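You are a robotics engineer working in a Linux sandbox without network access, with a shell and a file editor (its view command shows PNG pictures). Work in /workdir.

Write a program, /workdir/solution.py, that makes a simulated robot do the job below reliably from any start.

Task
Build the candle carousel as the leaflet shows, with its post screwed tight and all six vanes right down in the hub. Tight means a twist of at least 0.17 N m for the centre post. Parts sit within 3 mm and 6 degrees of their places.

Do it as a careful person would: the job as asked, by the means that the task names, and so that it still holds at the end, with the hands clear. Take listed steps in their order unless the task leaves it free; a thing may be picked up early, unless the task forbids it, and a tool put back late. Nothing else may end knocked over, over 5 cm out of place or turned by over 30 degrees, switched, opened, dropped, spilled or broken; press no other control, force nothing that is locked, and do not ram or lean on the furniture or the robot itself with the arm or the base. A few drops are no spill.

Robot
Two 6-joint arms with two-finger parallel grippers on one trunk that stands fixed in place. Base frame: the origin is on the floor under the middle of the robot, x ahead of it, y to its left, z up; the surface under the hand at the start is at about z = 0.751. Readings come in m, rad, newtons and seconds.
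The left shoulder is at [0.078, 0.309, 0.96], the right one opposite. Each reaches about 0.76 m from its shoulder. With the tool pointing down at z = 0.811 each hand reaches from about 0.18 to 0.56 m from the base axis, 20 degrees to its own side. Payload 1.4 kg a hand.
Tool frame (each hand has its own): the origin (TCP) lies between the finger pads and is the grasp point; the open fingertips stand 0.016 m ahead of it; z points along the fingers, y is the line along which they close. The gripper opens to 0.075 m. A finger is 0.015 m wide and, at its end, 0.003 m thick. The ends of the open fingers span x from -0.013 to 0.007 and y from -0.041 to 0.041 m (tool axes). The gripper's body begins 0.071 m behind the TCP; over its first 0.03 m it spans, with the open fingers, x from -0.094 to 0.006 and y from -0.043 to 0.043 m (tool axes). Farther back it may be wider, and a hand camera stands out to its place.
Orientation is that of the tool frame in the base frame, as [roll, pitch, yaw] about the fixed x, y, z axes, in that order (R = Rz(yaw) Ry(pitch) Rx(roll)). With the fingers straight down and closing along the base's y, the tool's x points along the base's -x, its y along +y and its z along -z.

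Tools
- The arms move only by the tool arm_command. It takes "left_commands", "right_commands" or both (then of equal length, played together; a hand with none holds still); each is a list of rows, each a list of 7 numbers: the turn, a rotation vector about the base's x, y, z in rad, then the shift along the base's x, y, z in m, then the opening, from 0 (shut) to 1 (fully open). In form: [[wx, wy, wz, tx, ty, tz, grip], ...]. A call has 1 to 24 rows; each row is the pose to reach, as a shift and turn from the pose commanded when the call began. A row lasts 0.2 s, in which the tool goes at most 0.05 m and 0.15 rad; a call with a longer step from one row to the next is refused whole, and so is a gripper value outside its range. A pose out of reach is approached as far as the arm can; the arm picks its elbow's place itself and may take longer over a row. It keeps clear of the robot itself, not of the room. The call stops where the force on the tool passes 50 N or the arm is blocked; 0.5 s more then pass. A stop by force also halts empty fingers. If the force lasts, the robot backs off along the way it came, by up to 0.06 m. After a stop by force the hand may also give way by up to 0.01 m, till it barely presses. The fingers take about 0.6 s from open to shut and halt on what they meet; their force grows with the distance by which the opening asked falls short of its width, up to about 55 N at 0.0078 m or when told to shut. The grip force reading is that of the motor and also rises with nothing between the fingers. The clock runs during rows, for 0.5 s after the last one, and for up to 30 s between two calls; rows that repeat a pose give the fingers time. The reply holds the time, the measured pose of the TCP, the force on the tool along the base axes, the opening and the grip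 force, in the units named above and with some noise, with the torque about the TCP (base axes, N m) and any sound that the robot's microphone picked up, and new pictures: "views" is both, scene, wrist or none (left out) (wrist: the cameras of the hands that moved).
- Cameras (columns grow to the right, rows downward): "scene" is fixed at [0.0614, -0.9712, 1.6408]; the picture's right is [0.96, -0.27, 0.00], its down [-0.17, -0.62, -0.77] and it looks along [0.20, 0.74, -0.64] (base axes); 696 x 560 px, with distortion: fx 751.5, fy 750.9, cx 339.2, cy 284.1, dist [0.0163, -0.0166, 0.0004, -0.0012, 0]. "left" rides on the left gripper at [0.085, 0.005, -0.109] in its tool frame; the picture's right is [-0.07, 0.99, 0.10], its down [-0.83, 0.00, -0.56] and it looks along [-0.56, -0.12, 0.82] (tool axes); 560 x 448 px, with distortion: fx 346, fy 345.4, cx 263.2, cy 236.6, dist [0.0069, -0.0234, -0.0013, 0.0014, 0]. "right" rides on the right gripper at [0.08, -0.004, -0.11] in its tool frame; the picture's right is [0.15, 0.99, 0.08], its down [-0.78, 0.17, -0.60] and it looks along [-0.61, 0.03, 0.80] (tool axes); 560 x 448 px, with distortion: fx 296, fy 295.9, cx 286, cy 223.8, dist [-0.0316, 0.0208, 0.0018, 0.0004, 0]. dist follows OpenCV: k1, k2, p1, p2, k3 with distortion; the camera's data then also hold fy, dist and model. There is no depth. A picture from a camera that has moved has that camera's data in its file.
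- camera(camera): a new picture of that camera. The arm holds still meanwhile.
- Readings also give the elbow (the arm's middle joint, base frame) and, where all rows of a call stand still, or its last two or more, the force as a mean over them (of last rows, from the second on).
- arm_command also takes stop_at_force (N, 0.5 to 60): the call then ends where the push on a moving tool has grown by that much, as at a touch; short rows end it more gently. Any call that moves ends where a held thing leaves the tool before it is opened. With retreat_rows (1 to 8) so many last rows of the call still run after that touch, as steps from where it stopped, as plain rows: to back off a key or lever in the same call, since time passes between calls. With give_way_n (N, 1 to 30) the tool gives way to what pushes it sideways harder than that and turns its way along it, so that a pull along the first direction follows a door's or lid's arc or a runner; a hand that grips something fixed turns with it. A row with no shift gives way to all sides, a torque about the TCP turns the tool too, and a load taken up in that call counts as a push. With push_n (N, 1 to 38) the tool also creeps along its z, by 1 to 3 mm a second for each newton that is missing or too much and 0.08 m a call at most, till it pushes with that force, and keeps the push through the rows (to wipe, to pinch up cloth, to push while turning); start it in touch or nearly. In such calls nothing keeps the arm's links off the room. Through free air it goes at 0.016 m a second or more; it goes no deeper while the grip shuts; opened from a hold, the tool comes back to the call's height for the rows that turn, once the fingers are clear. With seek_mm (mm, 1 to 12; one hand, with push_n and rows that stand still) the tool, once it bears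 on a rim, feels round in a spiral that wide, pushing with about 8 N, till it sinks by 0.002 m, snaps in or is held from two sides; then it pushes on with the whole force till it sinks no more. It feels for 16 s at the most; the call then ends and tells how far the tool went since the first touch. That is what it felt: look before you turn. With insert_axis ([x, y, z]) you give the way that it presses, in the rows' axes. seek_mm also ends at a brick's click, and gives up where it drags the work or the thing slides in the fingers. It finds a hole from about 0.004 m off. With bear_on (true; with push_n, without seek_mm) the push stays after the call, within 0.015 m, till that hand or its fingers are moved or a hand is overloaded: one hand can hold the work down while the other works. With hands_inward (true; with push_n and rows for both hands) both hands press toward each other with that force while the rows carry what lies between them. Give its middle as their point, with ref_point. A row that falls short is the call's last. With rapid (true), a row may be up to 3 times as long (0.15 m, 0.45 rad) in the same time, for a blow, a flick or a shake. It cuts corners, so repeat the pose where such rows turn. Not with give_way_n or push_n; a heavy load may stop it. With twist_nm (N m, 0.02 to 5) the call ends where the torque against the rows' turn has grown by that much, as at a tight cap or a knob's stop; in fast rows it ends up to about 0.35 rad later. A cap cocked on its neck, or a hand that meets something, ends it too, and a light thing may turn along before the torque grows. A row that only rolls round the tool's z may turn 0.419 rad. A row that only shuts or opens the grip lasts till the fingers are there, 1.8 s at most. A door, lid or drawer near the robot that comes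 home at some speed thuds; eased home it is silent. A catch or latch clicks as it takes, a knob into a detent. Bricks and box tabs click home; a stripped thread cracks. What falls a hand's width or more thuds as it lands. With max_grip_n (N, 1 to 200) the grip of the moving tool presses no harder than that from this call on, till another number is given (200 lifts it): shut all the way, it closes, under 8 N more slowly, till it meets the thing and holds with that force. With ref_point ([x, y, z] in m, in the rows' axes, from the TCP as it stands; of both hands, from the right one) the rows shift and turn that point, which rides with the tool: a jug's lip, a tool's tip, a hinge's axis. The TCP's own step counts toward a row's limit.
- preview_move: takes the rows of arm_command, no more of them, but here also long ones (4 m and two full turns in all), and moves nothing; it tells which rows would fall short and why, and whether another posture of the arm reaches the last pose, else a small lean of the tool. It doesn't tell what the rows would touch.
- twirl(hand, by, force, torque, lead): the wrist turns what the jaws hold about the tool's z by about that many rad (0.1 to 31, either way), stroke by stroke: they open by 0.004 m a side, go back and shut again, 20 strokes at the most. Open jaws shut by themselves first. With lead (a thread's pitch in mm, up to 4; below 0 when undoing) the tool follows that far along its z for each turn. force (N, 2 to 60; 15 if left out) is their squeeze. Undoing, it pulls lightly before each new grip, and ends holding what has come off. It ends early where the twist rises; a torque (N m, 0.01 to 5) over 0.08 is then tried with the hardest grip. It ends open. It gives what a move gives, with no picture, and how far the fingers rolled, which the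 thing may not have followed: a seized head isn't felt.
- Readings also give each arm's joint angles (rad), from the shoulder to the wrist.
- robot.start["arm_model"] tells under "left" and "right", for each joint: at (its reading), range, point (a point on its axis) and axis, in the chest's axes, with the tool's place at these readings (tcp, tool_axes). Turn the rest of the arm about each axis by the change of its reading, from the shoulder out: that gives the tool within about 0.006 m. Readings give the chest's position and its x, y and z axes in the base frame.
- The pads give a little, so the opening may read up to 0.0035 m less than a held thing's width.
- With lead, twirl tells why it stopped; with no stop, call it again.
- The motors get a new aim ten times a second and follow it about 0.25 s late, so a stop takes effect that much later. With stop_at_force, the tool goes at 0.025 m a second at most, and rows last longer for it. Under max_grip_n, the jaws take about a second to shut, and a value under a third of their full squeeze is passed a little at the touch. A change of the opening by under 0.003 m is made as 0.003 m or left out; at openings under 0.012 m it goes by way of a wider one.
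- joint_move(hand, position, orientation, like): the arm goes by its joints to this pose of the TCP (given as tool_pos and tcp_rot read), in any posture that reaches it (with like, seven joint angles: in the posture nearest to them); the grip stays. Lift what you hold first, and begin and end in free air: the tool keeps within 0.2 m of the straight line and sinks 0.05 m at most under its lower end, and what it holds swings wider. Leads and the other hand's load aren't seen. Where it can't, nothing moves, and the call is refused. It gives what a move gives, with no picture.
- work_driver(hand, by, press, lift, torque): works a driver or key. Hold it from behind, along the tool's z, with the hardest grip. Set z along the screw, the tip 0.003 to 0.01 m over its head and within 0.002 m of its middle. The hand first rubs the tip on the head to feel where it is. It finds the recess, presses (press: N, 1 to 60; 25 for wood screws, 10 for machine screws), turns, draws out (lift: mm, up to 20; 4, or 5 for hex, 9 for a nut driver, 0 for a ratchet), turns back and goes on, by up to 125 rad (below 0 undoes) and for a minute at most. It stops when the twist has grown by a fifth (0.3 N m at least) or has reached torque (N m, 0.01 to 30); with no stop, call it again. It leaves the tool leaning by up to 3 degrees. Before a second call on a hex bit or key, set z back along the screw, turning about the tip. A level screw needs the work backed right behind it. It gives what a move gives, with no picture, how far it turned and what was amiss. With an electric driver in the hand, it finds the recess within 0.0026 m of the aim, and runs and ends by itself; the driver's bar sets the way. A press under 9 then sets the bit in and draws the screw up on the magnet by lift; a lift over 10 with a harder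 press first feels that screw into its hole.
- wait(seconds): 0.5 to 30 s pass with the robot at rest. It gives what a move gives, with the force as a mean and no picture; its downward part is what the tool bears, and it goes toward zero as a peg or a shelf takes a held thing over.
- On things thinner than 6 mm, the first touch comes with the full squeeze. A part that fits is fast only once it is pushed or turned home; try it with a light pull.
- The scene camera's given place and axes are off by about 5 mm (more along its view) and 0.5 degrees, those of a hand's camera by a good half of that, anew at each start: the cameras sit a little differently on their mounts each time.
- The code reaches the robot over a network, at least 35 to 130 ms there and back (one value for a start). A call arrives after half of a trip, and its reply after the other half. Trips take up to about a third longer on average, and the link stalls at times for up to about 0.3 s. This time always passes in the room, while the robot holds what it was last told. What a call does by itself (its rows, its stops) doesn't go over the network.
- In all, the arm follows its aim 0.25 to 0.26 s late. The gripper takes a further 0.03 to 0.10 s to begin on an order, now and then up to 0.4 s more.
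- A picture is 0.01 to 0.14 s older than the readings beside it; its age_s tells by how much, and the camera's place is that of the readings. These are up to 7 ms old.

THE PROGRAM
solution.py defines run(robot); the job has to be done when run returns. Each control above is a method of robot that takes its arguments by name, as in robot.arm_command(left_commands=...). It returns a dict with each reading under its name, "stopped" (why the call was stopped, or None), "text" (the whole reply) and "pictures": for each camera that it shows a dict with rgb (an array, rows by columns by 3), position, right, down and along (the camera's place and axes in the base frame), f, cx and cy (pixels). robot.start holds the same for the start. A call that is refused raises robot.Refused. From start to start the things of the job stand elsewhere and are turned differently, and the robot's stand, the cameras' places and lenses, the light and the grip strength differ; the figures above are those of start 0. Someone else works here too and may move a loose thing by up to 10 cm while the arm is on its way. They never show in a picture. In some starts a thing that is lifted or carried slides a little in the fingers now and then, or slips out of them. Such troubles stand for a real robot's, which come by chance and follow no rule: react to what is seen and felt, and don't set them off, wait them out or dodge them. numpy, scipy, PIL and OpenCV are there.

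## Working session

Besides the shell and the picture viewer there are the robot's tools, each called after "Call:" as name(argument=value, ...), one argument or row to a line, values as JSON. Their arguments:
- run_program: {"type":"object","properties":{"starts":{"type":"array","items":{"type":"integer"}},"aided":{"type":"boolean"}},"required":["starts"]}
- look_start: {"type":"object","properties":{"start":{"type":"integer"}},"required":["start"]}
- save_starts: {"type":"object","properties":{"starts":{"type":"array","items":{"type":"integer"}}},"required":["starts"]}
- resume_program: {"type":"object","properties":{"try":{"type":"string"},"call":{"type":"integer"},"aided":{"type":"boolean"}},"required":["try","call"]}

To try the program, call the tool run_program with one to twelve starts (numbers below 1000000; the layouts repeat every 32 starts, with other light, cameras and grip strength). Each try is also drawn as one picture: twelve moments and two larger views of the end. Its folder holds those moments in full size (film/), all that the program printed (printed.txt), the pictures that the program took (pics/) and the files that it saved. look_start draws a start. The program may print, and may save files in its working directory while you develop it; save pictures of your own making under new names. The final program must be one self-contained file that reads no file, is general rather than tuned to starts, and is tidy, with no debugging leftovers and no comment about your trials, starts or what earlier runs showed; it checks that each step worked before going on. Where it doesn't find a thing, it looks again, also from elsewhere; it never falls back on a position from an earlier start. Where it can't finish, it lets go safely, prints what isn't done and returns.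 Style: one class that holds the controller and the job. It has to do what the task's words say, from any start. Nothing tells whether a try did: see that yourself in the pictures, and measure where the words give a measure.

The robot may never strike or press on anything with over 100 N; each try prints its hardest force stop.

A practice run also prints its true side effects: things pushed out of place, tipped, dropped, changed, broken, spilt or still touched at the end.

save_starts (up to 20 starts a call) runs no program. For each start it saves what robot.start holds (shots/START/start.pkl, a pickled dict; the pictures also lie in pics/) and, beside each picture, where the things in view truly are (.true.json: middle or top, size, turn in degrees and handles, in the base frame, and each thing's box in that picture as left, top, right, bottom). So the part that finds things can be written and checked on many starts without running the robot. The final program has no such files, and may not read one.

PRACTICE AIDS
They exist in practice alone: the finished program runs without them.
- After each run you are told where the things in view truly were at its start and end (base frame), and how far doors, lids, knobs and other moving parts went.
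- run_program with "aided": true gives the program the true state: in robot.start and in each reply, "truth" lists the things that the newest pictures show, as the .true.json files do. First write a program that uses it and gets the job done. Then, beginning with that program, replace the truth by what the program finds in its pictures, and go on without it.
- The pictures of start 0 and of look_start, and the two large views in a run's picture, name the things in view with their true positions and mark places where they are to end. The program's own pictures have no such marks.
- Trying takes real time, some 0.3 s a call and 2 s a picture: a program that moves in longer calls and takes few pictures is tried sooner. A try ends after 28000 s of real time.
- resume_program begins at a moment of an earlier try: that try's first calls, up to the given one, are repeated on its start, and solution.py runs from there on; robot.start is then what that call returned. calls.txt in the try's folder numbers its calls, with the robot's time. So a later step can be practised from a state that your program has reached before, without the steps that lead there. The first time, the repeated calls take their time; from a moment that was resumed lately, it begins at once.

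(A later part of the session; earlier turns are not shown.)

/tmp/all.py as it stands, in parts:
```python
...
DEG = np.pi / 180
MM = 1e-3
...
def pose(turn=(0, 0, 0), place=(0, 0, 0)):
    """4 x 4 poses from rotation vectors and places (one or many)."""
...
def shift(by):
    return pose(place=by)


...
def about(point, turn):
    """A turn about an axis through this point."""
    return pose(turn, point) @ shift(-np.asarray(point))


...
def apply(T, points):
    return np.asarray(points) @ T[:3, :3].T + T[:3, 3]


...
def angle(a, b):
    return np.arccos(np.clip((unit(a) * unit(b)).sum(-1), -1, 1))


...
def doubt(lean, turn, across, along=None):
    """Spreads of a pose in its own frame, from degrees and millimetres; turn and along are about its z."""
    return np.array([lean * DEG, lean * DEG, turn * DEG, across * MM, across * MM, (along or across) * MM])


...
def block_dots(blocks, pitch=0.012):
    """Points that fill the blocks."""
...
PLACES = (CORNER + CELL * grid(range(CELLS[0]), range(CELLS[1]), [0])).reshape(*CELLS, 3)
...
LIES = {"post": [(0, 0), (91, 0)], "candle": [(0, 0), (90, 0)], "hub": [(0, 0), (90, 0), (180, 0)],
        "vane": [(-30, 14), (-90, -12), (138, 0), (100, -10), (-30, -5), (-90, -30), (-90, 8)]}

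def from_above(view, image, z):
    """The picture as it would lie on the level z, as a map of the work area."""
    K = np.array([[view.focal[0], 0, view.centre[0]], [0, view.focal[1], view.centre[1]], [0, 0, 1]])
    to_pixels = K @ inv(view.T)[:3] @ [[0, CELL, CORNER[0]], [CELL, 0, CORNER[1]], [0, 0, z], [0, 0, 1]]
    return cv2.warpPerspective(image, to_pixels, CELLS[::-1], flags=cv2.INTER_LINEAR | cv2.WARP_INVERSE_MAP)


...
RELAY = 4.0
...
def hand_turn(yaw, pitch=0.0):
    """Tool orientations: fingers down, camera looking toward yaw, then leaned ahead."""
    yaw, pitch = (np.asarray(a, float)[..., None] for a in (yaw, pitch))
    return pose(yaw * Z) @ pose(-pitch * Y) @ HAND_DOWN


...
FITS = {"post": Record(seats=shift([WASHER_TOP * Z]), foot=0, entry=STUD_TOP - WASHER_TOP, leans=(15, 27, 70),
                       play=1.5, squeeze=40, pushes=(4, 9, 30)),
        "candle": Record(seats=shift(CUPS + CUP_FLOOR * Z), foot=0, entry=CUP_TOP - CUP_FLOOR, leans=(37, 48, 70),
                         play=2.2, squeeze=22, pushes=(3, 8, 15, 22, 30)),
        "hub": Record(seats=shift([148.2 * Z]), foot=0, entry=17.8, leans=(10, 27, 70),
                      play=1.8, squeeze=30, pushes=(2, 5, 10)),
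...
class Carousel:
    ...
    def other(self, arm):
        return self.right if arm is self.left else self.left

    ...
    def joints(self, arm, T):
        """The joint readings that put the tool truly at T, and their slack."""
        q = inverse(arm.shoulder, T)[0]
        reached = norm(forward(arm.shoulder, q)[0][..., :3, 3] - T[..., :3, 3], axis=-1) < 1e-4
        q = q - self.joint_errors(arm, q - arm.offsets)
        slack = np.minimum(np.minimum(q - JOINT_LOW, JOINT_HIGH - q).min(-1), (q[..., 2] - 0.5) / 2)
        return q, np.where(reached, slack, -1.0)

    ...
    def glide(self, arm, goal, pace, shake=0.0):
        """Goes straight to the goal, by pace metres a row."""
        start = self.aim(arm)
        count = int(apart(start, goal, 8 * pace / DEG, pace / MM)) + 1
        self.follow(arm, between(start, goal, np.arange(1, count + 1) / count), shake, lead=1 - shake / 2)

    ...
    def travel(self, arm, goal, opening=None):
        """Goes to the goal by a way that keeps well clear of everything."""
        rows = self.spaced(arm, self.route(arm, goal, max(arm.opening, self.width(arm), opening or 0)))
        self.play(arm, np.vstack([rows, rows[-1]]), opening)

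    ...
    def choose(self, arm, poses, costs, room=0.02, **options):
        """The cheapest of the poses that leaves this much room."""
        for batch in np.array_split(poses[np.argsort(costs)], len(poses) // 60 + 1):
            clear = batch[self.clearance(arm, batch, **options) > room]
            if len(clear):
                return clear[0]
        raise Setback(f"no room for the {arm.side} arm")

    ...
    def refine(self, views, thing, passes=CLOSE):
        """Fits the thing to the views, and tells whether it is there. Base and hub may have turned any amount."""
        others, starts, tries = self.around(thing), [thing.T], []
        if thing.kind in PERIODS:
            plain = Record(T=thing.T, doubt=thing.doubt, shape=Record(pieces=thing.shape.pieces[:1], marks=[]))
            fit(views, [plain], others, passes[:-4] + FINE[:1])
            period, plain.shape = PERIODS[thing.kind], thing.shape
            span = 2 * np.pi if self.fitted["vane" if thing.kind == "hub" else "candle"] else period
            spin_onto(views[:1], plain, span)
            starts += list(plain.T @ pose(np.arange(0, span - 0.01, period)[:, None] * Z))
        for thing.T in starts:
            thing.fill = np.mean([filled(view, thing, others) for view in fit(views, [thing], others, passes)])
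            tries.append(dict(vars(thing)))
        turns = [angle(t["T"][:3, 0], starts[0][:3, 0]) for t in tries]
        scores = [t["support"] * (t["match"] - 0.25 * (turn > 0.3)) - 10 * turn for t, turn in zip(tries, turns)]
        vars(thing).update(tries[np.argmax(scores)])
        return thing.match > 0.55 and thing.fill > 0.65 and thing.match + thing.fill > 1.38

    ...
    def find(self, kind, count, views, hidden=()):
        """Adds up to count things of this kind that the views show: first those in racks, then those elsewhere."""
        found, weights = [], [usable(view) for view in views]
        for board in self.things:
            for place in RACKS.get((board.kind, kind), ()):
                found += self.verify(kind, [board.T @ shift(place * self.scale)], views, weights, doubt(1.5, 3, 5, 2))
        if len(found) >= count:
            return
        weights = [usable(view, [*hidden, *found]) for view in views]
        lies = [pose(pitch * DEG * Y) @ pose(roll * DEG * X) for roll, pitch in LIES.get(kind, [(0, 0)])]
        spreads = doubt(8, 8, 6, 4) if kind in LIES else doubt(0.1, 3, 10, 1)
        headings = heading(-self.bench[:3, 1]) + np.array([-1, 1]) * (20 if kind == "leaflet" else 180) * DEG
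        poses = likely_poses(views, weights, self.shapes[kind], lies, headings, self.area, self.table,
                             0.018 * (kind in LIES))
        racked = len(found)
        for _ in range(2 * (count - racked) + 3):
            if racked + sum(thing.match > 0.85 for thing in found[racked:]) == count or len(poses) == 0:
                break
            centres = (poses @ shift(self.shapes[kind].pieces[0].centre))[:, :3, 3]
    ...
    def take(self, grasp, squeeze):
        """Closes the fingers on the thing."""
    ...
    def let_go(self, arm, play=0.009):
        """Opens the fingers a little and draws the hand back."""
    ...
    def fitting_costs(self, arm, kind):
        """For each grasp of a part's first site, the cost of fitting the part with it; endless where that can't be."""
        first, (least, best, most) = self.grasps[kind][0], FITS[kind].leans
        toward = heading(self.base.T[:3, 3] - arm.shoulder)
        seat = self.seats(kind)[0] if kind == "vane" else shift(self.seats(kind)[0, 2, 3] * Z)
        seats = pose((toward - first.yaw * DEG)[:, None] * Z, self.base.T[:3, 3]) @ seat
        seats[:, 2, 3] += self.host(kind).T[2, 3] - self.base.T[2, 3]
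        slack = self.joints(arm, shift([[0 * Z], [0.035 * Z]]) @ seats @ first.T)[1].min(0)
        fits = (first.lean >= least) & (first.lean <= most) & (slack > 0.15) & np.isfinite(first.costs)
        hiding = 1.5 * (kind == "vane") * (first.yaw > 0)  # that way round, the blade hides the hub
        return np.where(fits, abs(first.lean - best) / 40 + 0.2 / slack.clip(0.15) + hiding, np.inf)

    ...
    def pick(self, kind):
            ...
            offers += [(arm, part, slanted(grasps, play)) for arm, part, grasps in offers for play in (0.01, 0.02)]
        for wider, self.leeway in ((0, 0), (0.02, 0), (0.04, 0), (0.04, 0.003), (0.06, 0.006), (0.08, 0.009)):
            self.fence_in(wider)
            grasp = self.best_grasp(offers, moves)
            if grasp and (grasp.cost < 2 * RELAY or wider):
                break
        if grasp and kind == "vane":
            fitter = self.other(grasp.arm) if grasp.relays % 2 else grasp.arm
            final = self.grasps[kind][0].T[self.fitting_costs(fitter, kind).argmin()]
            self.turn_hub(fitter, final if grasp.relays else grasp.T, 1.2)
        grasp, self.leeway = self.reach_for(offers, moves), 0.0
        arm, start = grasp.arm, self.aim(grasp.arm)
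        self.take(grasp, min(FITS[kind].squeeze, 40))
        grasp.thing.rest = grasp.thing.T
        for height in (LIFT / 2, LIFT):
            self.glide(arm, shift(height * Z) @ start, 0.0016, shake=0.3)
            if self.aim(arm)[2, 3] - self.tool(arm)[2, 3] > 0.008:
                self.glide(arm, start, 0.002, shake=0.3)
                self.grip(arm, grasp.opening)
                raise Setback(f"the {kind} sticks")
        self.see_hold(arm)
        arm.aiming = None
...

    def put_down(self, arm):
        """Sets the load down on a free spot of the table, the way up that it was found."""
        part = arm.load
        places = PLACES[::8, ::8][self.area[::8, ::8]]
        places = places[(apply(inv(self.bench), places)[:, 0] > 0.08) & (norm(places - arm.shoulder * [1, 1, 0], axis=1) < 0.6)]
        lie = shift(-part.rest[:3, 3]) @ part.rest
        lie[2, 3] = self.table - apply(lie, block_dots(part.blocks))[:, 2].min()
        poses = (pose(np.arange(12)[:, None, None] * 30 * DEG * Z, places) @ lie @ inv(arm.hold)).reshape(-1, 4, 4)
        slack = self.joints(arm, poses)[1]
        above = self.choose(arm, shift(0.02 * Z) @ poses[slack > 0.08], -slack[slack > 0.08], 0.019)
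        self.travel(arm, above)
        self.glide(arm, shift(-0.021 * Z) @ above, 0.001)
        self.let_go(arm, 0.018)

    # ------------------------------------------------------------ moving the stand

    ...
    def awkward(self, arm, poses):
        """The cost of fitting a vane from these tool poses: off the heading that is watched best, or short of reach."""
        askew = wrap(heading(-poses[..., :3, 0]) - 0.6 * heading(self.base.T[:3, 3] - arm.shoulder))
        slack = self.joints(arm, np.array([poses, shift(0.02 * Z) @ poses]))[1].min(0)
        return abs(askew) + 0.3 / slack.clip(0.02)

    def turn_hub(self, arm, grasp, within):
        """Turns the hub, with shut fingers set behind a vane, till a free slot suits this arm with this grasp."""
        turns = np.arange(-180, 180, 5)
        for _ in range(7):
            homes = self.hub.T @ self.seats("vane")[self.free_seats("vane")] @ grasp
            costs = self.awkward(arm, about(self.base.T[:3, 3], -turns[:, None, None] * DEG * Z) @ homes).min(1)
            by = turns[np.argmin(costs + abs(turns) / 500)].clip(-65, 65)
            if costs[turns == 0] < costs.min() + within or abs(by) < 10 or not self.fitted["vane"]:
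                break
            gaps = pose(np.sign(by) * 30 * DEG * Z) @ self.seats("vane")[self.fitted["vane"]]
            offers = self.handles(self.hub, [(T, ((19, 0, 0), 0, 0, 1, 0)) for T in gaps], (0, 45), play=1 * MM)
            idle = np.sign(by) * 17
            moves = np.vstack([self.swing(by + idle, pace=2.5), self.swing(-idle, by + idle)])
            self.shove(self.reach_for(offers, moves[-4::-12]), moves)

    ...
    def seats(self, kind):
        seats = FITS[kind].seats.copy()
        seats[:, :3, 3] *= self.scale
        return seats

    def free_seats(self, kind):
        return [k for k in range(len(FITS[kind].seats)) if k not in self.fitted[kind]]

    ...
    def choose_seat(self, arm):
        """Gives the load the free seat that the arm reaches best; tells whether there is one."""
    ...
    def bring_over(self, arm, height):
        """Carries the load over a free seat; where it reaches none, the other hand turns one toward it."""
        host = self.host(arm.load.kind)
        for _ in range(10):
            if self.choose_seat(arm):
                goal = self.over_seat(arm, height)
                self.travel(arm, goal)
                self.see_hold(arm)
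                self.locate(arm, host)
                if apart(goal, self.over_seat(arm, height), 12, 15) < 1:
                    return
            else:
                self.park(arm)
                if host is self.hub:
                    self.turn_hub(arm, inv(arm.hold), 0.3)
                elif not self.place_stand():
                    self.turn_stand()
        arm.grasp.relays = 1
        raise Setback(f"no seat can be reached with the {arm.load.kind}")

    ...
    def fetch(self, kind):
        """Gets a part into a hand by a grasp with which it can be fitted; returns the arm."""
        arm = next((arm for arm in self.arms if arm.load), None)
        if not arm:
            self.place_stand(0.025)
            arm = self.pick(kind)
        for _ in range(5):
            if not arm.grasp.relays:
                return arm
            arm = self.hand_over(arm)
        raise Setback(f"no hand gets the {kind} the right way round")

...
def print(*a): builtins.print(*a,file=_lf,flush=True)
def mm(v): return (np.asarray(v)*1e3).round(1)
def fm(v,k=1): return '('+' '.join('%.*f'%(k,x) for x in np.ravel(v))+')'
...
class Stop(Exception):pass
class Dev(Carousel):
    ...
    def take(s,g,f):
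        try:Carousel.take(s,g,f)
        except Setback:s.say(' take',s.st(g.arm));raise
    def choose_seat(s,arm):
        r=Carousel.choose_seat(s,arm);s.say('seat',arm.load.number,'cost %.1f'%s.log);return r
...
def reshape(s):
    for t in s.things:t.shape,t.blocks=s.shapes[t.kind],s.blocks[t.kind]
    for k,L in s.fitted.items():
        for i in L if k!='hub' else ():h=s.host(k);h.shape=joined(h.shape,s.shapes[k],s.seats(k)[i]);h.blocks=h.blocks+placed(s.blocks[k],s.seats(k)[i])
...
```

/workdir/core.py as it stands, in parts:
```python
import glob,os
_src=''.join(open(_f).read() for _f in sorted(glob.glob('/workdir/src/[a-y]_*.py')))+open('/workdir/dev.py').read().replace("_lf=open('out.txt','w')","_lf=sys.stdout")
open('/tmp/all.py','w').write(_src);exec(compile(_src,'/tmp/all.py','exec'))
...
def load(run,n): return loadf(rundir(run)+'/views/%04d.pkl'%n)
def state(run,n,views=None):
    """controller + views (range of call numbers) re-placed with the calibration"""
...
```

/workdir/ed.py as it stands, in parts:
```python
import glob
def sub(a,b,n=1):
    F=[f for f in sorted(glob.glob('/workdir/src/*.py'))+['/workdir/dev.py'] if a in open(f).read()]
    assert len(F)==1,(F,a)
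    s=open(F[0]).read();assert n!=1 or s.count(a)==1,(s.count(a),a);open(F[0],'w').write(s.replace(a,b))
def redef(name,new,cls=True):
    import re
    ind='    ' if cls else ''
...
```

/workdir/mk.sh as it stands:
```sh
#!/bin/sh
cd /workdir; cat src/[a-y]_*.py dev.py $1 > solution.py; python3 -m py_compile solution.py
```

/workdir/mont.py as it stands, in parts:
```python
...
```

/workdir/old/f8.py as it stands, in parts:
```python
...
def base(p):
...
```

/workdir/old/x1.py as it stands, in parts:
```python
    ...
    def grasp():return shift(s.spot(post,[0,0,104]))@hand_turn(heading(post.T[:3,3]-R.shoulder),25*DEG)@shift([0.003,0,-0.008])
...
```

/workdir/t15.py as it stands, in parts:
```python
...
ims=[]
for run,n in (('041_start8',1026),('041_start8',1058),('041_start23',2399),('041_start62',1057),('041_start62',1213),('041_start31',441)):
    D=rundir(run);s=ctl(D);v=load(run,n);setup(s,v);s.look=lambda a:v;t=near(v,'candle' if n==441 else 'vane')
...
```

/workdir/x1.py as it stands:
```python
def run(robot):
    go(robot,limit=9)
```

```bash
cd /workdir && export OMP_NUM_THREADS=1 && cp -r src src_041 && cat > /tmp/e.py <<'E'
import sys;sys.path.insert(0,'/workdir')
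from ed import *
sub('''            homes = self.hub.T @ self.seats("vane")[self.free_seats("vane")] @ grasp
            costs = self.awkward(arm, about(self.base.T[:3, 3], -turns[:, None, None] * DEG * Z) @ homes).min(1)
''','''            hubs = self.hub.T @ pose(-turns[:, None, None] * DEG * Z)
            costs = self.awkward(arm, hubs @ self.seats("vane")[self.free_seats("vane")] @ grasp).min(1)
''')
sub("        for _ in range(7):\n            hubs","        for _ in range(5):\n            hubs")
sub('''        for _ in range(10):
            if self.choose_seat(arm):''','''        for _ in range(8):
            if self.choose_seat(arm):''')
sub('''        hiding = 1.5 * (kind == "vane") * (first.yaw > 0)  # that way round, the blade hides the hub
''','''        hiding = (kind == "vane") * (first.yaw > 0) * (first.lean / 10 - 0.7).clip(1.5)  # the blade would hide the hub
''')
sub('''            final = self.grasps[kind][0].T[''','''            if self.fitting_costs(fitter, kind).min() > RELAY:
                fitter = self.other(fitter)
            final = self.grasps[kind][0].T[''')
sub('''        return thing.match > 0.55 and thing.fill > 0.65 and thing.match + thing.fill > 1.38''','''        return thing.match > 0.88 or thing.match > 0.55 and thing.fill > 0.6 and thing.match + thing.fill > 1.38''')
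sub('''def from_above(''','''def lie_poses(kind):
    """The ways in which a thing may stand or lie."""
    return [pose(pitch * DEG * Y) @ pose(roll * DEG * X) for roll, pitch in LIES.get(kind, [(0, 0)])]


def from_above(''')
sub('''        lies = [pose(pitch * DEG * Y) @ pose(roll * DEG * X) for roll, pitch in LIES.get(kind, [(0, 0)])]
        spreads = doubt(8, 8, 6, 4) if kind in LIES else doubt(0.1, 3, 10, 1)''','''        lies, spreads = lie_poses(kind), doubt(8, 8, 6, 4) if kind in LIES else doubt(0.1, 3, 10, 1)''')
redef('put_down','''
    def put_down(self, arm):
        """Sets the load down on a free spot of the table; where it can, the way up that it was found."""
        part, places = arm.load, PLACES[::8, ::8][self.area[::8, ::8]]
        places = places[(apply(inv(self.bench), places)[:, 0] > 0.1) & (norm((places - arm.shoulder)[:, :2], axis=1) < 0.55)]
        lies = np.array([shift(-part.rest[:3, 3]) @ part.rest, *lie_poses(part.kind)[:3]])
        lies[:, 2, 3] = self.table - (lies[:, 2, :3] @ block_dots(part.blocks).T).min(1)
        poses = pose(np.arange(12)[:, None, None] * 30 * DEG * Z, places)[:, :, None] @ lies @ inv(arm.hold)
        slack = self.joints(arm, poses)[1]
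        costs = 2 * (np.arange(len(lies)) > 0) - slack
        above = self.choose(arm, shift(0.02 * Z) @ poses[slack > 0.08], costs[slack > 0.08], 0.019)
        self.travel(arm, above)
        self.glide(arm, shift(-0.021 * Z) @ above, 0.001)
        self.let_go(arm, 0.018)
''')
sub('''        self.take(grasp, min(FITS[kind].squeeze, 40))
        grasp.thing.rest''','''        rolls = kind == "vane" and 6 * MM < grasp.width < 20 * MM  # a stem squeezed hard rolls and jacks the hand up
        self.take(grasp, 15 if rolls else min(FITS[kind].squeeze, 40))
        grasp.thing.rest''')
E
python3 /tmp/e.py && cat > /tmp/a.py <<'E'
import sys;sys.path.insert(0,'/workdir')
from core import *
for n in (1061,1094):
    s=state('041_start8',n)[0];reshape(s);arm=[a for a in s.arms if a.load][0]
    def tr(a,T,*k):
        L=T@a.hold;print(a.side,fm(L[:3,3],3),fm(L[2,:3],2),angle(T[:3,2],-Z)/DEG);raise Stop()
    s.travel=tr;t=time.time()
    try:s.put_down(arm)
    except (Stop,Setback) as e:print(repr(e),time.time()-t)
E
python3 /tmp/a.py; cat mt.py; time python3 mt.py 041 | tail -12
```

```text
Setback('no room for the right arm') 0.020225048065185547
Setback('no room for the right arm') 0.020071983337402344
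from core import *
import re,multiprocessing as mp
def one(D):
    L=open(D+'/out.txt').read();c=[int(x) for x in re.findall(r'#(\d+) t\d+ cal',L)];n=[x for x in map(int,re.findall(r'#(\d+) t\d+ CHECKPOINT',L)) if len(c)>1 and x>c[1] and os.path.exists(D+'/state_%d.pkl'%x)]
    if not n:return ''
    o=[]
    for st,rng in ((c[0],(0,c[0])),(n[0],(c[1]+1,c[1]+35))):
        s,V,TR=state(D[5:],st,rng);reshape(s);s.started=None
        try:s.make_map(V)
        except Setback as e:o.append(str(e))
        o.append('|')
        for k in FITS:
            if len(s.loose(k))<s.lacking(k):o.append('MISS %d %s'%(s.lacking(k)-len(s.loose(k)),k))
            for t in s.loose(k):
                c_=s.spot(t,CEN[k]);u=min(named(TR,NAMES[k]),key=lambda u:norm(u['centre']-c_))
                if norm(u['centre']-c_)>.035 or abs(angle(t.T[:3,2],Z)/DEG-u['tilt'])>12 or k=='vane' and abs(wrap(heading(t.T[:3,0])-u['yaw']*DEG))>.2:o.append('BAD %s %s m%.2f f%.2f %s'%(k,fm(c_,2),t.match,t.fill,Dev.vs(s,t,TR)))
            if s.loose(k):o.append('%s%.0f/%.0f'%(k[0],100*min(t.match for t in s.loose(k)),100*min(t.fill for t in s.loose(k))))
    return D[5:]+' '+' '.join(o)
if __name__=='__main__':
    with mp.Pool(2) as p:print('\n'.join(x for x in p.map(one,sorted(glob.glob('runs/%s*'%sys.argv[1])),1) if x and(len(sys.argv)<3 or re.search('MISS|BAD|sight',x))))
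041_start1 | p95/97 c84/100 h96/100 v94/98 | p98/98 c85/100 h96/100 v95/96
041_start2 | p88/99 c85/99 h97/99 v92/100 | p88/99 c86/99 h97/99 v92/100
041_start23 | p97/95 c85/99 h100/99 BAD vane (0.72 0.24 0.77) m0.72 f0.78 err(6 3 -2) tilt 102/18 dyaw -177 v72/78 | p96/95 c83/99 h100/100 BAD vane (0.72 0.23 0.77) m0.72 f0.71 err(11 0 -5) tilt 101/18 dyaw -178 v72/71
041_start31 | p94/95 c90/98 h100/100 v96/99 | p93/90 c91/99 h97/100 v96/98
041_start62 | p96/94 c84/100 h97/98 v92/93 | p95/93 c86/99 h99/99 v88/95
041_start7 | p96/98 c86/99 h99/100 v95/100 | p95/97 c58/99 h98/99 v94/100
041_start8 | p96/97 c87/98 h99/100 v95/81 | p97/97 c83/99 h100/100 v89/80
real	1m46.703s
user	3m7.040s
sys	0m2.459s
```

```bash
cd /workdir && export OMP_NUM_THREADS=1 && cat > /tmp/a.py <<'E'
import sys;sys.path.insert(0,'/workdir')
from core import *
s=state('041_start8',1061)[0];reshape(s);arm=[a for a in s.arms if a.load][0]
G=inv(arm.hold);print(arm.side,'tool z in part',fm(G[:3,2],2),'x',fm(G[:3,0],2),'at',mm(G[:3,3]))
for L in [arm.load.rest,*lie_poses('vane')]:
    T=L@G;print('tool z',fm(T[:3,2],2),'x',fm(T[:3,0],2))
E
python3 /tmp/a.py; ./lr 041_start8 1000 1140 "locate" | head -40
```

```text
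right tool z in part (1.00 0.01 -0.01) x (0.01 -0.02 1.00) at [-10.6   0.3 -17.5]
tool z (-0.04 -1.00 -0.05) x (-0.02 -0.04 1.00)
tool z (0.97 0.00 -0.25) x (0.22 0.49 0.85)
tool z (0.98 -0.01 0.20) x (0.00 1.00 0.02)
tool z (1.00 0.00 0.01) x (0.01 -0.66 -0.75)
tool z (0.98 0.01 0.18) x (0.04 -0.98 -0.19)
tool z (1.00 0.00 0.08) x (-0.07 0.49 0.87)
tool z (0.87 -0.01 0.49) x (-0.00 1.00 0.02)
tool z (0.99 -0.01 -0.14) x (0.01 1.00 0.02)
#1002 grasp left vane cost 9.3 r2 w46 lean 33 slack 0.51 lag(-0.1 0.2 -0.1) F(-1 -1 1) w64.1
#1006 held (0.1 -0.0 0.2)d (-0.0 0.3 -0.5)mm m0.79 lag(-0.7 -0.5 -2.9) F(1 -0 -0) w45.0
#1010 held (-0.4 -0.1 0.1)d (0.1 -0.2 0.2)mm m0.87 lag(-1.1 0.6 -3.6) F(-0 0 1) w45.0
#1016 grasp right vane cost 5.5 r1 w4 lean 90 slack 0.77 lag(0.6 0.0 -1.2) F(-0 0 0) w22.0
#1021 held (-0.2 -0.2 0.1)d (-0.2 -0.4 -0.2)mm m0.98 lag(1.2 0.6 -0.3) F(-0 -0 -0) w3.1
#1024 held (-0.4 -0.2 -0.1)d (0.0 0.1 -0.1)mm m0.91 lag(0.7 -0.0 -2.2) F(-1 -1 1) w3.1
#1026 reach lag(3.1 2.0 3.0) F(-1 0 1) w22.0
Setback: the vane isn't where it was seen.
#1056 held (0.2 -0.0 -0.0)d (-0.1 -0.1 -0.1)mm m0.84 lag(0.2 -0.3 -0.2) F(0 0 1) w3.1
#1058 reach lag(1.4 -1.0 4.4) F(0 0 0) w21.8
Setback: the vane isn't where it was seen.
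Setback: no room for the right arm.
#1061 at free_hands > put_down > choose
#1089 held (0.5 0.2 -0.6)d (-0.2 0.0 -0.4)mm m0.72 lag(0.2 -0.8 -0.8) F(-0 -0 1) w3.1
#1091 reach lag(0.3 1.9 0.4) F(-1 0 -0) w63.8
Setback: the vane isn't where it was seen.
Setback: no room for the right arm.
#1094 at free_hands > put_down > choose
#1122 held (0.4 -0.1 0.8)d (0.1 -0.1 0.2)mm m0.85 lag(0.6 -0.0 -0.9) F(0 0 -0) w3.1
#1130 grasp left vane cost 5.0 r1 w2 lean 120 slack 0.76 lag(-0.0 0.1 -1.1) F(-1 1 -1) w19.8
#1135 held (0.2 -2.8 0.6)d (0.0 2.4 -2.7)mm m0.91 lag(0.9 -0.3 0.3) F(0 -0 0) w1.1
#1138 held (-0.4 0.2 0.0)d (-0.2 -0.2 0.1)mm m0.93 lag(-0.9 -0.7 0.6) F(1 -0 0) w1.1
```

```bash
cd /workdir && export OMP_NUM_THREADS=1 && cat > /tmp/e.py <<'E'
import sys;sys.path.insert(0,'/workdir')
from ed import *
redef('put_down','''
    def put_down(self, arm):
        """Sets the load down on a free spot of the table: as it was found, or else lying, or else one end first."""
        part, places = arm.load, PLACES[::8, ::8][self.area[::8, ::8]]
        places = places[(apply(inv(self.bench), places)[:, 0] > 0.1) & (norm((places - arm.shoulder)[:, :2], axis=1) < 0.55)]
        lies = np.array([part.rest, *lie_poses(part.kind)[:3], *hand_turn(0, [60 * DEG, 40 * DEG]) @ arm.hold])
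        lies[:, :3, 3] = np.outer(self.table - (lies[:, 2, :3] @ block_dots(part.blocks).T).min(1), Z)
        poses = pose(np.arange(12)[:, None, None] * 30 * DEG * Z, places)[:, :, None] @ lies @ inv(arm.hold)
        slack = self.joints(arm, poses)[1]
        costs = np.arange(len(lies)) - slack
        above = self.choose(arm, shift(0.02 * Z) @ poses[slack > 0.08], costs[slack > 0.08], 0.019)
        self.travel(arm, above)
        self.glide(arm, shift(-0.021 * Z) @ above, 0.001)
        self.let_go(arm, 0.018)
''')
E
python3 /tmp/e.py && cat > /tmp/a.py <<'E'
import sys;sys.path.insert(0,'/workdir')
from core import *
for n in (1061,1094):
    s=state('041_start8',n)[0];reshape(s);arm=[a for a in s.arms if a.load][0]
    def tr(a,T,*k):
        L=T@a.hold;print(a.side,fm(L[:3,3],3),fm(L[2,:3],2),angle(T[:3,2],-Z)/DEG);raise Stop()
    s.travel=tr;t=time.time()
    try:s.put_down(arm)
    except (Stop,Setback) as e:print(repr(e),time.time()-t)
E
python3 /tmp/a.py; echo 'def run(robot):
    go(robot,limit=14)' > x1.py; ./mk.sh x1.py
```

```text
right (0.568 -0.306 0.820) (-0.51 0.01 -0.86) 59.99999999999999
Stop() 0.027683734893798828
right (0.568 -0.306 0.820) (-0.50 -0.00 -0.86) 59.99999999999999
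Stop() 0.0269010066986084
```

Call:
run_program(
  starts=[3,8,10,12,14,19,23],
  aided=true,
)

```text
start 3: the program ran to its end; ended at 2415 s after 1276 calls; force stops 0; side effects: none; picture: runs/042_start3/film.png
truly, at the start (base frame, m): carousel base middle [0.442, 0.136, 0.776], turned -176.0 degrees; thin red candle middle [0.359, -0.102, 0.816], turned 43.0 degrees; thin red candle middle [0.363, -0.153, 0.816], turned 149.0 degrees; thin red candle middle [0.367, -0.205, 0.816], turned 84.0 degrees; thin red candle middle [0.371, -0.256, 0.816], turned -95.0 degrees; vane hub middle [0.475, -0.064, 0.784], turned -30.0 degrees; wooden vane middle [0.286, 0.458, 0.792], turned -88.0 degrees; wooden vane middle [0.374, 0.461, 0.792], turned -88.0 degrees; wooden vane middle [0.461, 0.465, 0.792], turned -88.0 degrees; wooden vane middle [0.292, 0.326, 0.792], turned -88.0 degrees; wooden vane middle [0.379, 0.329, 0.792], turned -88.0 degrees; wooden vane middle [0.467, 0.333, 0.792], turned -88.0 degrees; centre post middle [0.512, -0.202, 0.852], turned 46.0 degrees; vane board middle [0.377, 0.393, 0.776], turned -88.0 degrees; carousel post board middle [0.452, -0.172, 0.774], turned -85.0 degrees; wick pin middle [0.614, 0.376, 0.819], turned -85.0 degrees
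truly, at the end (base frame, m): carousel base middle [0.361, 0.06, 0.776], turned -165.0 degrees; thin red candle middle [0.388, 0.106, 0.819], turned 4.0 degrees; thin red candle middle [0.408, 0.033, 0.819], turned -61.0 degrees; thin red candle middle [0.314, 0.086, 0.819], turned -170.0 degrees; thin red candle middle [0.334, 0.014, 0.82], turned 9.0 degrees; vane hub middle [0.361, 0.06, 0.938], turned 10.0 degrees; wooden vane middle [0.322, 0.106, 0.951], turned 130.0 degrees; wooden vane middle [0.302, 0.049, 0.948], turned -170.0 degrees; wooden vane middle [0.381, 0.116, 0.954], turned 70.0 degrees; wooden vane middle [0.34, 0.004, 0.949], turned -110.0 degrees; wooden vane middle [0.42, 0.07, 0.954], turned 10.0 degrees; wooden vane middle [0.399, 0.014, 0.952], turned -50.0 degrees; centre post middle [0.361, 0.06, 0.863], turned -176.0 degrees; vane board middle [0.376, 0.393, 0.776], turned -88.0 degrees; mould half middle [0.532, -0.453, 0.809], turned 92.0 degrees; carousel post board middle [0.452, -0.172, 0.774], turned -85.0 degrees

start 8: the program ran to its end; ended at 2986 s after 1533 calls; force stops 0; side effects: none; picture: runs/042_start8/film.png
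truly, at the start (base frame, m): carousel base middle [0.54, 0.143, 0.764], turned 39.0 degrees; thin red candle middle [0.483, -0.094, 0.803], turned -152.0 degrees; thin red candle middle [0.493, -0.143, 0.803], turned -52.0 degrees; thin red candle middle [0.503, -0.193, 0.803], turned 65.0 degrees; thin red candle middle [0.513, -0.243, 0.803], turned 18.0 degrees; vane hub middle [0.613, -0.098, 0.771], turned 145.0 degrees; wooden vane middle [0.449, 0.488, 0.779], turned -92.0 degrees; wooden vane middle [0.535, 0.485, 0.779], turned -92.0 degrees; wooden vane middle [0.724, 0.485, 0.758], turned -100.0 degrees; wooden vane middle [0.418, 0.351, 0.759], turned -40.0 degrees; wooden vane middle [0.53, 0.355, 0.779], turned -92.0 degrees; wooden vane middle [0.617, 0.352, 0.779], turned -92.0 degrees; centre post middle [0.656, -0.195, 0.838], turned -166.0 degrees; wick pin middle [0.37, 0.672, 0.807], turned -180.0 degrees; vane board middle [0.532, 0.418, 0.763], turned -92.0 degrees; mould half middle [0.669, -0.386, 0.8], turned 71.0 degrees
truly, at the end (base frame, m): carousel base middle [0.474, 0.112, 0.764], turned -35.0 degrees; thin red candle middle [0.482, 0.06, 0.806], turned 127.0 degrees; thin red candle middle [0.526, 0.12, 0.806], turned 141.0 degrees; vane hub middle [0.474, 0.112, 0.922], turned 156.0 degrees; wooden vane middle [0.426, 0.077, 0.936], turned -144.0 degrees; wooden vane middle [0.42, 0.136, 0.936], turned 156.0 degrees; wooden vane middle [0.528, 0.089, 0.936], turned -23.0 degrees; wooden vane middle [0.466, 0.17, 0.937], turned 97.0 degrees; wooden vane middle [0.521, 0.147, 0.935], turned 36.0 degrees; wooden vane middle [0.48, 0.053, 0.936], turned -84.0 degrees; vane board middle [0.532, 0.414, 0.763], turned -92.0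 degrees; carousel post board middle [0.583, -0.151, 0.761], turned -79.0 degrees; mould half middle [0.669, -0.386, 0.8], turned 71.0 degrees

start 10: the program ran to its end; ended at 2068 s after 1088 calls; force stops 0; side effects: none; picture: runs/042_start10/film.png
truly, at the start (base frame, m): carousel base middle [0.496, -0.016, 0.765], turned 140.0 degrees; thin red candle middle [0.348, -0.228, 0.805], turned -100.0 degrees; thin red candle middle [0.349, -0.28, 0.805], turned -132.0 degrees; thin red candle middle [0.349, -0.331, 0.805], turned 7.0 degrees; thin red candle middle [0.35, -0.383, 0.805], turned -160.0 degrees; vane hub middle [0.472, -0.236, 0.773], turned 35.0 degrees; wooden vane middle [0.415, 0.306, 0.781], turned -91.0 degrees; wooden vane middle [0.503, 0.304, 0.781], turned -91.0 degrees; wooden vane middle [0.591, 0.303, 0.781], turned -91.0 degrees; wooden vane middle [0.413, 0.174, 0.781], turned -91.0 degrees; wooden vane middle [0.511, 0.142, 0.766], turned -60.0 degrees; wooden vane middle [0.589, 0.171, 0.781], turned -91.0 degrees; centre post middle [0.513, -0.365, 0.841], turned 88.0 degrees; carousel post board middle [0.437, -0.304, 0.763], turned -89.0 degrees; black bag middle [0.253, 0.804, 0.946], its own corners [[0.102, 0.623, 0.946], [0.364, 0.596, 0.949], [0.405, 0.994, 0.946], [0.143, 1.021, 0.946]], 100% lying open; vane board middle [0.502, 0.236, 0.765], turned -91.0 degrees
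truly, at the end (base frame, m): carousel base middle [0.405, -0.003, 0.765], turned 134.0 degrees; thin red candle middle [0.405, -0.056, 0.808], turned -106.0 degrees; thin red candle middle [0.459, -0.003, 0.808], turned 49.0 degrees; thin red candle middle [0.351, -0.003, 0.808], turned 117.0 degrees; thin red candle middle [0.406, 0.051, 0.808], turned -127.0 degrees; vane hub middle [0.405, -0.002, 0.927], turned 142.0 degrees; wooden vane middle [0.397, -0.061, 0.943], turned -98.0 degrees; wooden vane middle [0.349, -0.025, 0.94], turned -158.0 degrees; wooden vane middle [0.453, -0.038, 0.943], turned -37.0 degrees; wooden vane middle [0.46, 0.021, 0.941], turned 22.0 degrees; wooden vane middle [0.413, 0.058, 0.937], turned 83.0 degrees; wooden vane middle [0.358, 0.035, 0.937], turned 142.0 degrees; centre post middle [0.405, -0.003, 0.852], turned 160.0 degrees; carousel post board middle [0.437, -0.304, 0.763], turned -89.0 degrees; vane board middle [0.502, 0.236, 0.765], turned -91.0 degrees; wick pin middle [0.413, -0.562, 0.806], turned 136.0 degrees

start 12: the program ran to its end; ended at 1999 s after 1063 calls; force stops 0; side effects: none; picture: runs/042_start12/film.png
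truly, at the start (base frame, m): carousel base middle [0.404, -0.058, 0.762], turned 82.0 degrees; thin red candle middle [0.303, -0.274, 0.8], turned -41.0 degrees; thin red candle middle [0.306, -0.324, 0.8], turned -139.0 degrees; thin red candle middle [0.309, -0.373, 0.8], turned -18.0 degrees; thin red candle middle [0.312, -0.422, 0.8], turned -126.0 degrees; vane hub middle [0.413, -0.308, 0.769], turned 169.0 degrees; wooden vane middle [0.38, 0.334, 0.777], turned -101.0 degrees; wooden vane middle [0.462, 0.318, 0.777], turned -101.0 degrees; wooden vane middle [0.545, 0.303, 0.777], turned -101.0 degrees; wooden vane middle [0.356, 0.21, 0.777], turned -101.0 degrees; wooden vane middle [0.439, 0.194, 0.777], turned -101.0 degrees; wooden vane middle [0.521, 0.179, 0.777], turned -101.0 degrees; centre post middle [0.447, -0.369, 0.834], turned -74.0 degrees; carousel post board middle [0.391, -0.343, 0.76], turned -87.0 degrees; vane board middle [0.45, 0.254, 0.761], turned -101.0 degrees; carousel leaflet middle [0.682, -0.165, 0.878], turned -95.0 degrees
truly, at the end (base frame, m): carousel base middle [0.377, -0.013, 0.762], turned 66.0 degrees; thin red candle middle [0.358, 0.035, 0.803], turned -48.0 degrees; thin red candle middle [0.425, 0.005, 0.803], turned 50.0 degrees; thin red candle middle [0.394, -0.061, 0.803], turned 143.0 degrees; thin red candle middle [0.328, -0.031, 0.803], turned 4.0 degrees; vane hub middle [0.377, -0.013, 0.916], turned -149.0 degrees; wooden vane middle [0.326, 0.015, 0.929], turned 151.0 degrees; wooden vane middle [0.376, 0.045, 0.926], turned 91.0 degrees; wooden vane middle [0.327, -0.041, 0.932], turned -150.0 degrees; wooden vane middle [0.426, -0.041, 0.93], turned -30.0 degrees; wooden vane middle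 [0.426, 0.017, 0.927], turned 31.0 degrees; wooden vane middle [0.377, -0.07, 0.932], turned -89.0 degrees; centre post middle [0.377, -0.013, 0.845], turned 119.0 degrees; carousel post board middle [0.391, -0.343, 0.76], turned -87.0 degrees; vane board middle [0.45, 0.254, 0.761], turned -101.0 degrees; carousel leaflet middle [0.682, -0.165, 0.878], turned -95.0 degrees

start 14: the program ran to its end; ended at 2067 s after 1069 calls; force stops 0; side effects: none; picture: runs/042_start14/film.png
truly, at the start (base frame, m): carousel base middle [0.437, -0.125, 0.769], turned -14.0 degrees; thin red candle middle [0.324, -0.263, 0.806], turned -80.0 degrees; thin red candle middle [0.321, -0.311, 0.806], turned 80.0 degrees; thin red candle middle [0.318, -0.359, 0.806], turned 50.0 degrees; thin red candle middle [0.315, -0.407, 0.806], turned -18.0 degrees; vane hub middle [0.437, -0.261, 0.776], turned -73.0 degrees; wooden vane middle [0.351, 0.305, 0.784], turned -88.0 degrees; wooden vane middle [0.433, 0.307, 0.784], turned -88.0 degrees; wooden vane middle [0.514, 0.309, 0.784], turned -88.0 degrees; wooden vane middle [0.285, 0.147, 0.764], turned -46.0 degrees; wooden vane middle [0.429, 0.145, 0.77], turned -35.0 degrees; wooden vane middle [0.518, 0.186, 0.784], turned -88.0 degrees; centre post middle [0.467, -0.401, 0.839], turned 119.0 degrees; carousel post board middle [0.402, -0.34, 0.766], turned -94.0 degrees; vane board middle [0.434, 0.243, 0.768], turned -88.0 degrees; mould half middle [0.422, -0.606, 0.801], turned 79.0 degrees
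truly, at the end (base frame, m): carousel base middle [0.357, -0.024, 0.769], turned -77.0 degrees; thin red candle middle [0.331, -0.066, 0.809], turned 44.0 degrees; thin red candle middle [0.4, -0.051, 0.81], turned -102.0 degrees; thin red candle middle [0.385, 0.018, 0.809], turned 74.0 degrees; thin red candle middle [0.315, 0.002, 0.809], turned 116.0 degrees; vane hub middle [0.357, -0.024, 0.919], turned -78.0 degrees; wooden vane middle [0.315, -0.061, 0.932], turned -138.0 degrees; wooden vane middle [0.303, -0.007, 0.93], turned 163.0 degrees; wooden vane middle [0.345, 0.031, 0.93], turned 103.0 degrees; wooden vane middle [0.41, -0.041, 0.935], turned -18.0 degrees; wooden vane middle [0.368, -0.078, 0.935], turned -78.0 degrees; wooden vane middle [0.399, 0.014, 0.932], turned 42.0 degrees; centre post middle [0.357, -0.024, 0.85], turned 126.0 degrees; carousel post board middle [0.402, -0.34, 0.766], turned -93.0 degrees; vane board middle [0.435, 0.243, 0.768], turned -89.0 degrees; mould half middle [0.422, -0.606, 0.801], turned 79.0 degrees

start 19: the program ran to its end; ended at 2872 s after 1459 calls; force stops 0; side effects: none; picture: runs/042_start19/film.png
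truly, at the start (base frame, m): carousel base middle [0.519, -0.101, 0.767], turned -80.0 degrees; thin red candle middle [0.474, -0.314, 0.807], turned -139.0 degrees; thin red candle middle [0.476, -0.366, 0.807], turned -11.0 degrees; thin red candle middle [0.478, -0.417, 0.807], turned -102.0 degrees; thin red candle middle [0.48, -0.469, 0.807], turned 96.0 degrees; vane hub middle [0.558, -0.292, 0.774], turned -172.0 degrees; wooden vane middle [0.504, 0.271, 0.783], turned -94.0 degrees; wooden vane middle [0.591, 0.265, 0.783], turned -94.0 degrees; wooden vane middle [0.679, 0.258, 0.783], turned -94.0 degrees; wooden vane middle [0.494, 0.14, 0.783], turned -94.0 degrees; wooden vane middle [0.572, 0.101, 0.762], turned 75.0 degrees; wooden vane middle [0.669, 0.126, 0.783], turned -94.0 degrees; centre post middle [0.625, -0.43, 0.842], turned -147.0 degrees; black bag middle [0.334, 0.753, 0.948], its own corners [[0.186, 0.57, 0.948], [0.448, 0.548, 0.95], [0.483, 0.946, 0.947], [0.221, 0.968, 0.947]], 100% lying open; candle pack middle [0.046, 0.671, 0.971], turned -6.0 degrees; candle pack middle [0.047, 0.672, 0.955], turned -9.0 degrees
truly, at the end (base frame, m): carousel base middle [0.481, -0.083, 0.767], turned -155.0 degrees; thin red candle middle [0.463, -0.134, 0.81], turned -68.0 degrees; thin red candle middle [0.532, -0.101, 0.81], turned 52.0 degrees; thin red candle middle [0.431, -0.065, 0.81], turned -99.0 degrees; thin red candle middle [0.5, -0.033, 0.81], turned 29.0 degrees; vane hub middle [0.482, -0.083, 0.928], turned 70.0 degrees; wooden vane middle [0.46, -0.139, 0.943], turned -111.0 degrees; wooden vane middle [0.443, -0.037, 0.941], turned 129.0 degrees; wooden vane middle [0.502, -0.027, 0.942], turned 70.0 degrees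; wooden vane middle [0.422, -0.092, 0.942], turned -172.0 degrees; wooden vane middle [0.519, -0.129, 0.943], turned -51.0 degrees; wooden vane middle [0.541, -0.073, 0.942], turned 9.0 degrees; centre post middle [0.481, -0.083, 0.854], turned 101.0 degrees; carousel post board middle [0.564, -0.388, 0.764], turned -88.0 degrees; vane board middle [0.586, 0.196, 0.766], turned -94.0 degrees; wick pin middle [0.664, 0.418, 0.809], turned 117.0 degrees

start 23: the program ran to its end; ended at 3566 s after 1813 calls; force stops 0; side effects: none; picture: runs/042_start23/film.png
truly, at the start (base frame, m): carousel base middle [0.502, -0.115, 0.772], turned 170.0 degrees; thin red candle middle [0.414, -0.332, 0.812], turned 37.0 degrees; thin red candle middle [0.421, -0.383, 0.812], turned 170.0 degrees; thin red candle middle [0.428, -0.434, 0.812], turned 158.0 degrees; thin red candle middle [0.435, -0.485, 0.812], turned 174.0 degrees; vane hub middle [0.547, -0.349, 0.78], turned 107.0 degrees; wooden vane middle [0.445, 0.241, 0.769], turned 145.0 degrees; wooden vane middle [0.572, 0.246, 0.788], turned -94.0 degrees; wooden vane middle [0.71, 0.232, 0.774], turned 78.0 degrees; wooden vane middle [0.475, 0.12, 0.788], turned -94.0 degrees; wooden vane middle [0.542, 0.064, 0.769], turned -118.0 degrees; wooden vane middle [0.65, 0.108, 0.788], turned -94.0 degrees; centre post middle [0.584, -0.414, 0.848], turned -65.0 degrees; wick pin middle [0.462, 0.436, 0.815], turned 43.0 degrees; mould half middle [0.393, -0.648, 0.805], turned 39.0 degrees; black bag middle [0.32, 0.743, 0.953], its own corners [[0.166, 0.565, 0.953], [0.428, 0.534, 0.956], [0.474, 0.931, 0.953], [0.212, 0.962, 0.953]], 100% lying open
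truly, at the end (base frame, m): carousel base middle [0.442, -0.119, 0.772], turned 107.0 degrees; thin red candle middle [0.468, -0.072, 0.816], turned -53.0 degrees; thin red candle middle [0.417, -0.166, 0.815], turned -167.0 degrees; thin red candle middle [0.395, -0.093, 0.815], turned 129.0 degrees; thin red candle middle [0.49, -0.145, 0.815], turned -87.0 degrees; vane hub middle [0.442, -0.119, 0.933], turned 6.0 degrees; wooden vane middle [0.417, -0.174, 0.945], turned -115.0 degrees; wooden vane middle [0.407, -0.071, 0.948], turned 126.0 degrees; wooden vane middle [0.501, -0.114, 0.95], turned 6.0 degrees; wooden vane middle [0.382, -0.126, 0.944], turned -174.0 degrees; wooden vane middle [0.466, -0.065, 0.951], turned 66.0 degrees; wooden vane middle [0.476, -0.169, 0.948], turned -55.0 degrees; centre post middle [0.442, -0.119, 0.859], turned -25.0 degrees; carousel post board middle [0.511, -0.397, 0.77], turned -82.0 degrees; wick pin middle [0.462, 0.436, 0.815], turned 43.0 degrees; vane board middle [0.567, 0.178, 0.772], turned -94.0 degrees
```

```bash
cd /workdir; ./sm 042; cat runs/042_start8/printed.txt | head; cat bundle.py | head -20
```

```text
042_start3 #1276 t2415 END real 2613 cpu 212 post 1 candle 4 hub 1 vane 6 relay 0
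   #562 candle: no seat can be reached with the candle. [install start_part bring_over]
   #657 candle: the candle isn't where it was seen. [reach_for locate locate]
042_start8 #1533 t2986 END real 3217 cpu 311 post 1 candle 4 hub 1 vane 6 relay 8
   #979 vane: the vane doesn't sit right down. [install]
   #1030 vane: the fingers don't get round the vane. [take_again reach_for reach_for]
   #1080 vane: the base isn't in sight. [make_map find_stand guess_base]
   #1178 vane: the fingers missed the vane. [pick take take]
   #1239 vane: the vane isn't in the fingers as it was taken. [pick see_hold see_hold]
   #1316 vane: the fingers missed the vane. [pick take take]
   #1359 vane: the base isn't in sight. [make_map find_stand guess_base]
   #1442 vane: the left arm can't reach where it has to go. [glide follow within_reach]
042_start10 #1088 t2068 END real 2301 cpu 166 post 1 candle 4 hub 1 vane 6 relay 4
042_start12 #1063 t1999 END real 2227 cpu 168 post 1 candle 4 hub 1 vane 6 relay 0
042_start14 #1069 t2067 END real 2404 cpu 151 post 1 candle 4 hub 1 vane 6 relay 0
042_start19 #1459 t2872 END real 3292 cpu 287 post 1 candle 4 hub 1 vane 6 relay 27
   #713 vane: no hand gets the vane the right way round. [install fetch]
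   #808 vane: no hand gets the vane the right way round. [install fetch]
042_start23 #1813 t3566 END real 3840 cpu 370 post 1 candle 4 hub 1 vane 6 relay 16
   #151 post: the post sticks. [install fetch pick]
   #1079 vane: the vane doesn't sit right down. [install]
   #1177 vane: stopped in row 5 (left hand): the held thing left the tool; the commanded pose is [travel play send]
   #1440 vane: the vane doesn't sit right down. [install]
   #1561 vane: the vane isn't where it was seen. [reach_for locate locate]
   #1652 vane: the vane or its seat isn't where it should be. [push_home measure measure]
   #1735 vane: the vane doesn't sit right down. [install]
from core import *
def sd(v,S,T,px,own=None):
    out=np.full((len(S.pieces+S.marks),len(px)),99.)
    for k,it in enumerate(S.pieces+S.marks):
        if it.stuff and(own is None or (own==k).any()):h=ConvexHull(project(v,apply(T,it.corners))).equations;out[k]=(px@h[:,:2].T+h[:,2]).max(1)
    return out if own is None else out[own,np.arange(len(px))]
def bundle(make,names,p0,cases,prior=2.,its=4):
    """make(p)->dict kind->shape; cases: (views,things,others)"""
    p=np.array(p0,float);n=len(p)
    for it in range(its):
        S=make(p);SS=[make(p+.05*e) for e in np.eye(n)];H=np.eye(n)/prior**2;g=(p0-p)/prior**2;M=[]
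        for V,T,O in cases:
            for t in T:t.shape=S[t.kind];t.doubt=doubt(5,5 if t.kind not in('post','candle') else .1,5)
            V[:]=fit(V,T,O,(ROUGH[:-2] if it==0 else ())+((3,True),(3,True)),(.6*DEG,5*MM));m=6*(len(T)+len(V)-1);A=np.zeros((n+m,n+m));b=np.zeros(n+m);M.append([t.match for t in T])
            A[n:,n:]=np.diag(np.concatenate([t.doubt for t in T]+[np.repeat([.6*DEG,5*MM],3)]*(len(V)-1))**-2.)
            for i,t in enumerate(T):
                for j,v in enumerate(V):
                    e=find_edges(v,t,[o for o in T+O if o is not t],3,True)
                    if not len(e.points):continue
                    px=project(v,apply(t.T,e.points));r=((e.pixels-px)*e.normals).sum(1);own=abs(sd(v,t.shape,t.T,px)).argmin(0);d0=sd(v,t.shape,t.T,px,own);J=np.zeros((len(r),n+m))
```

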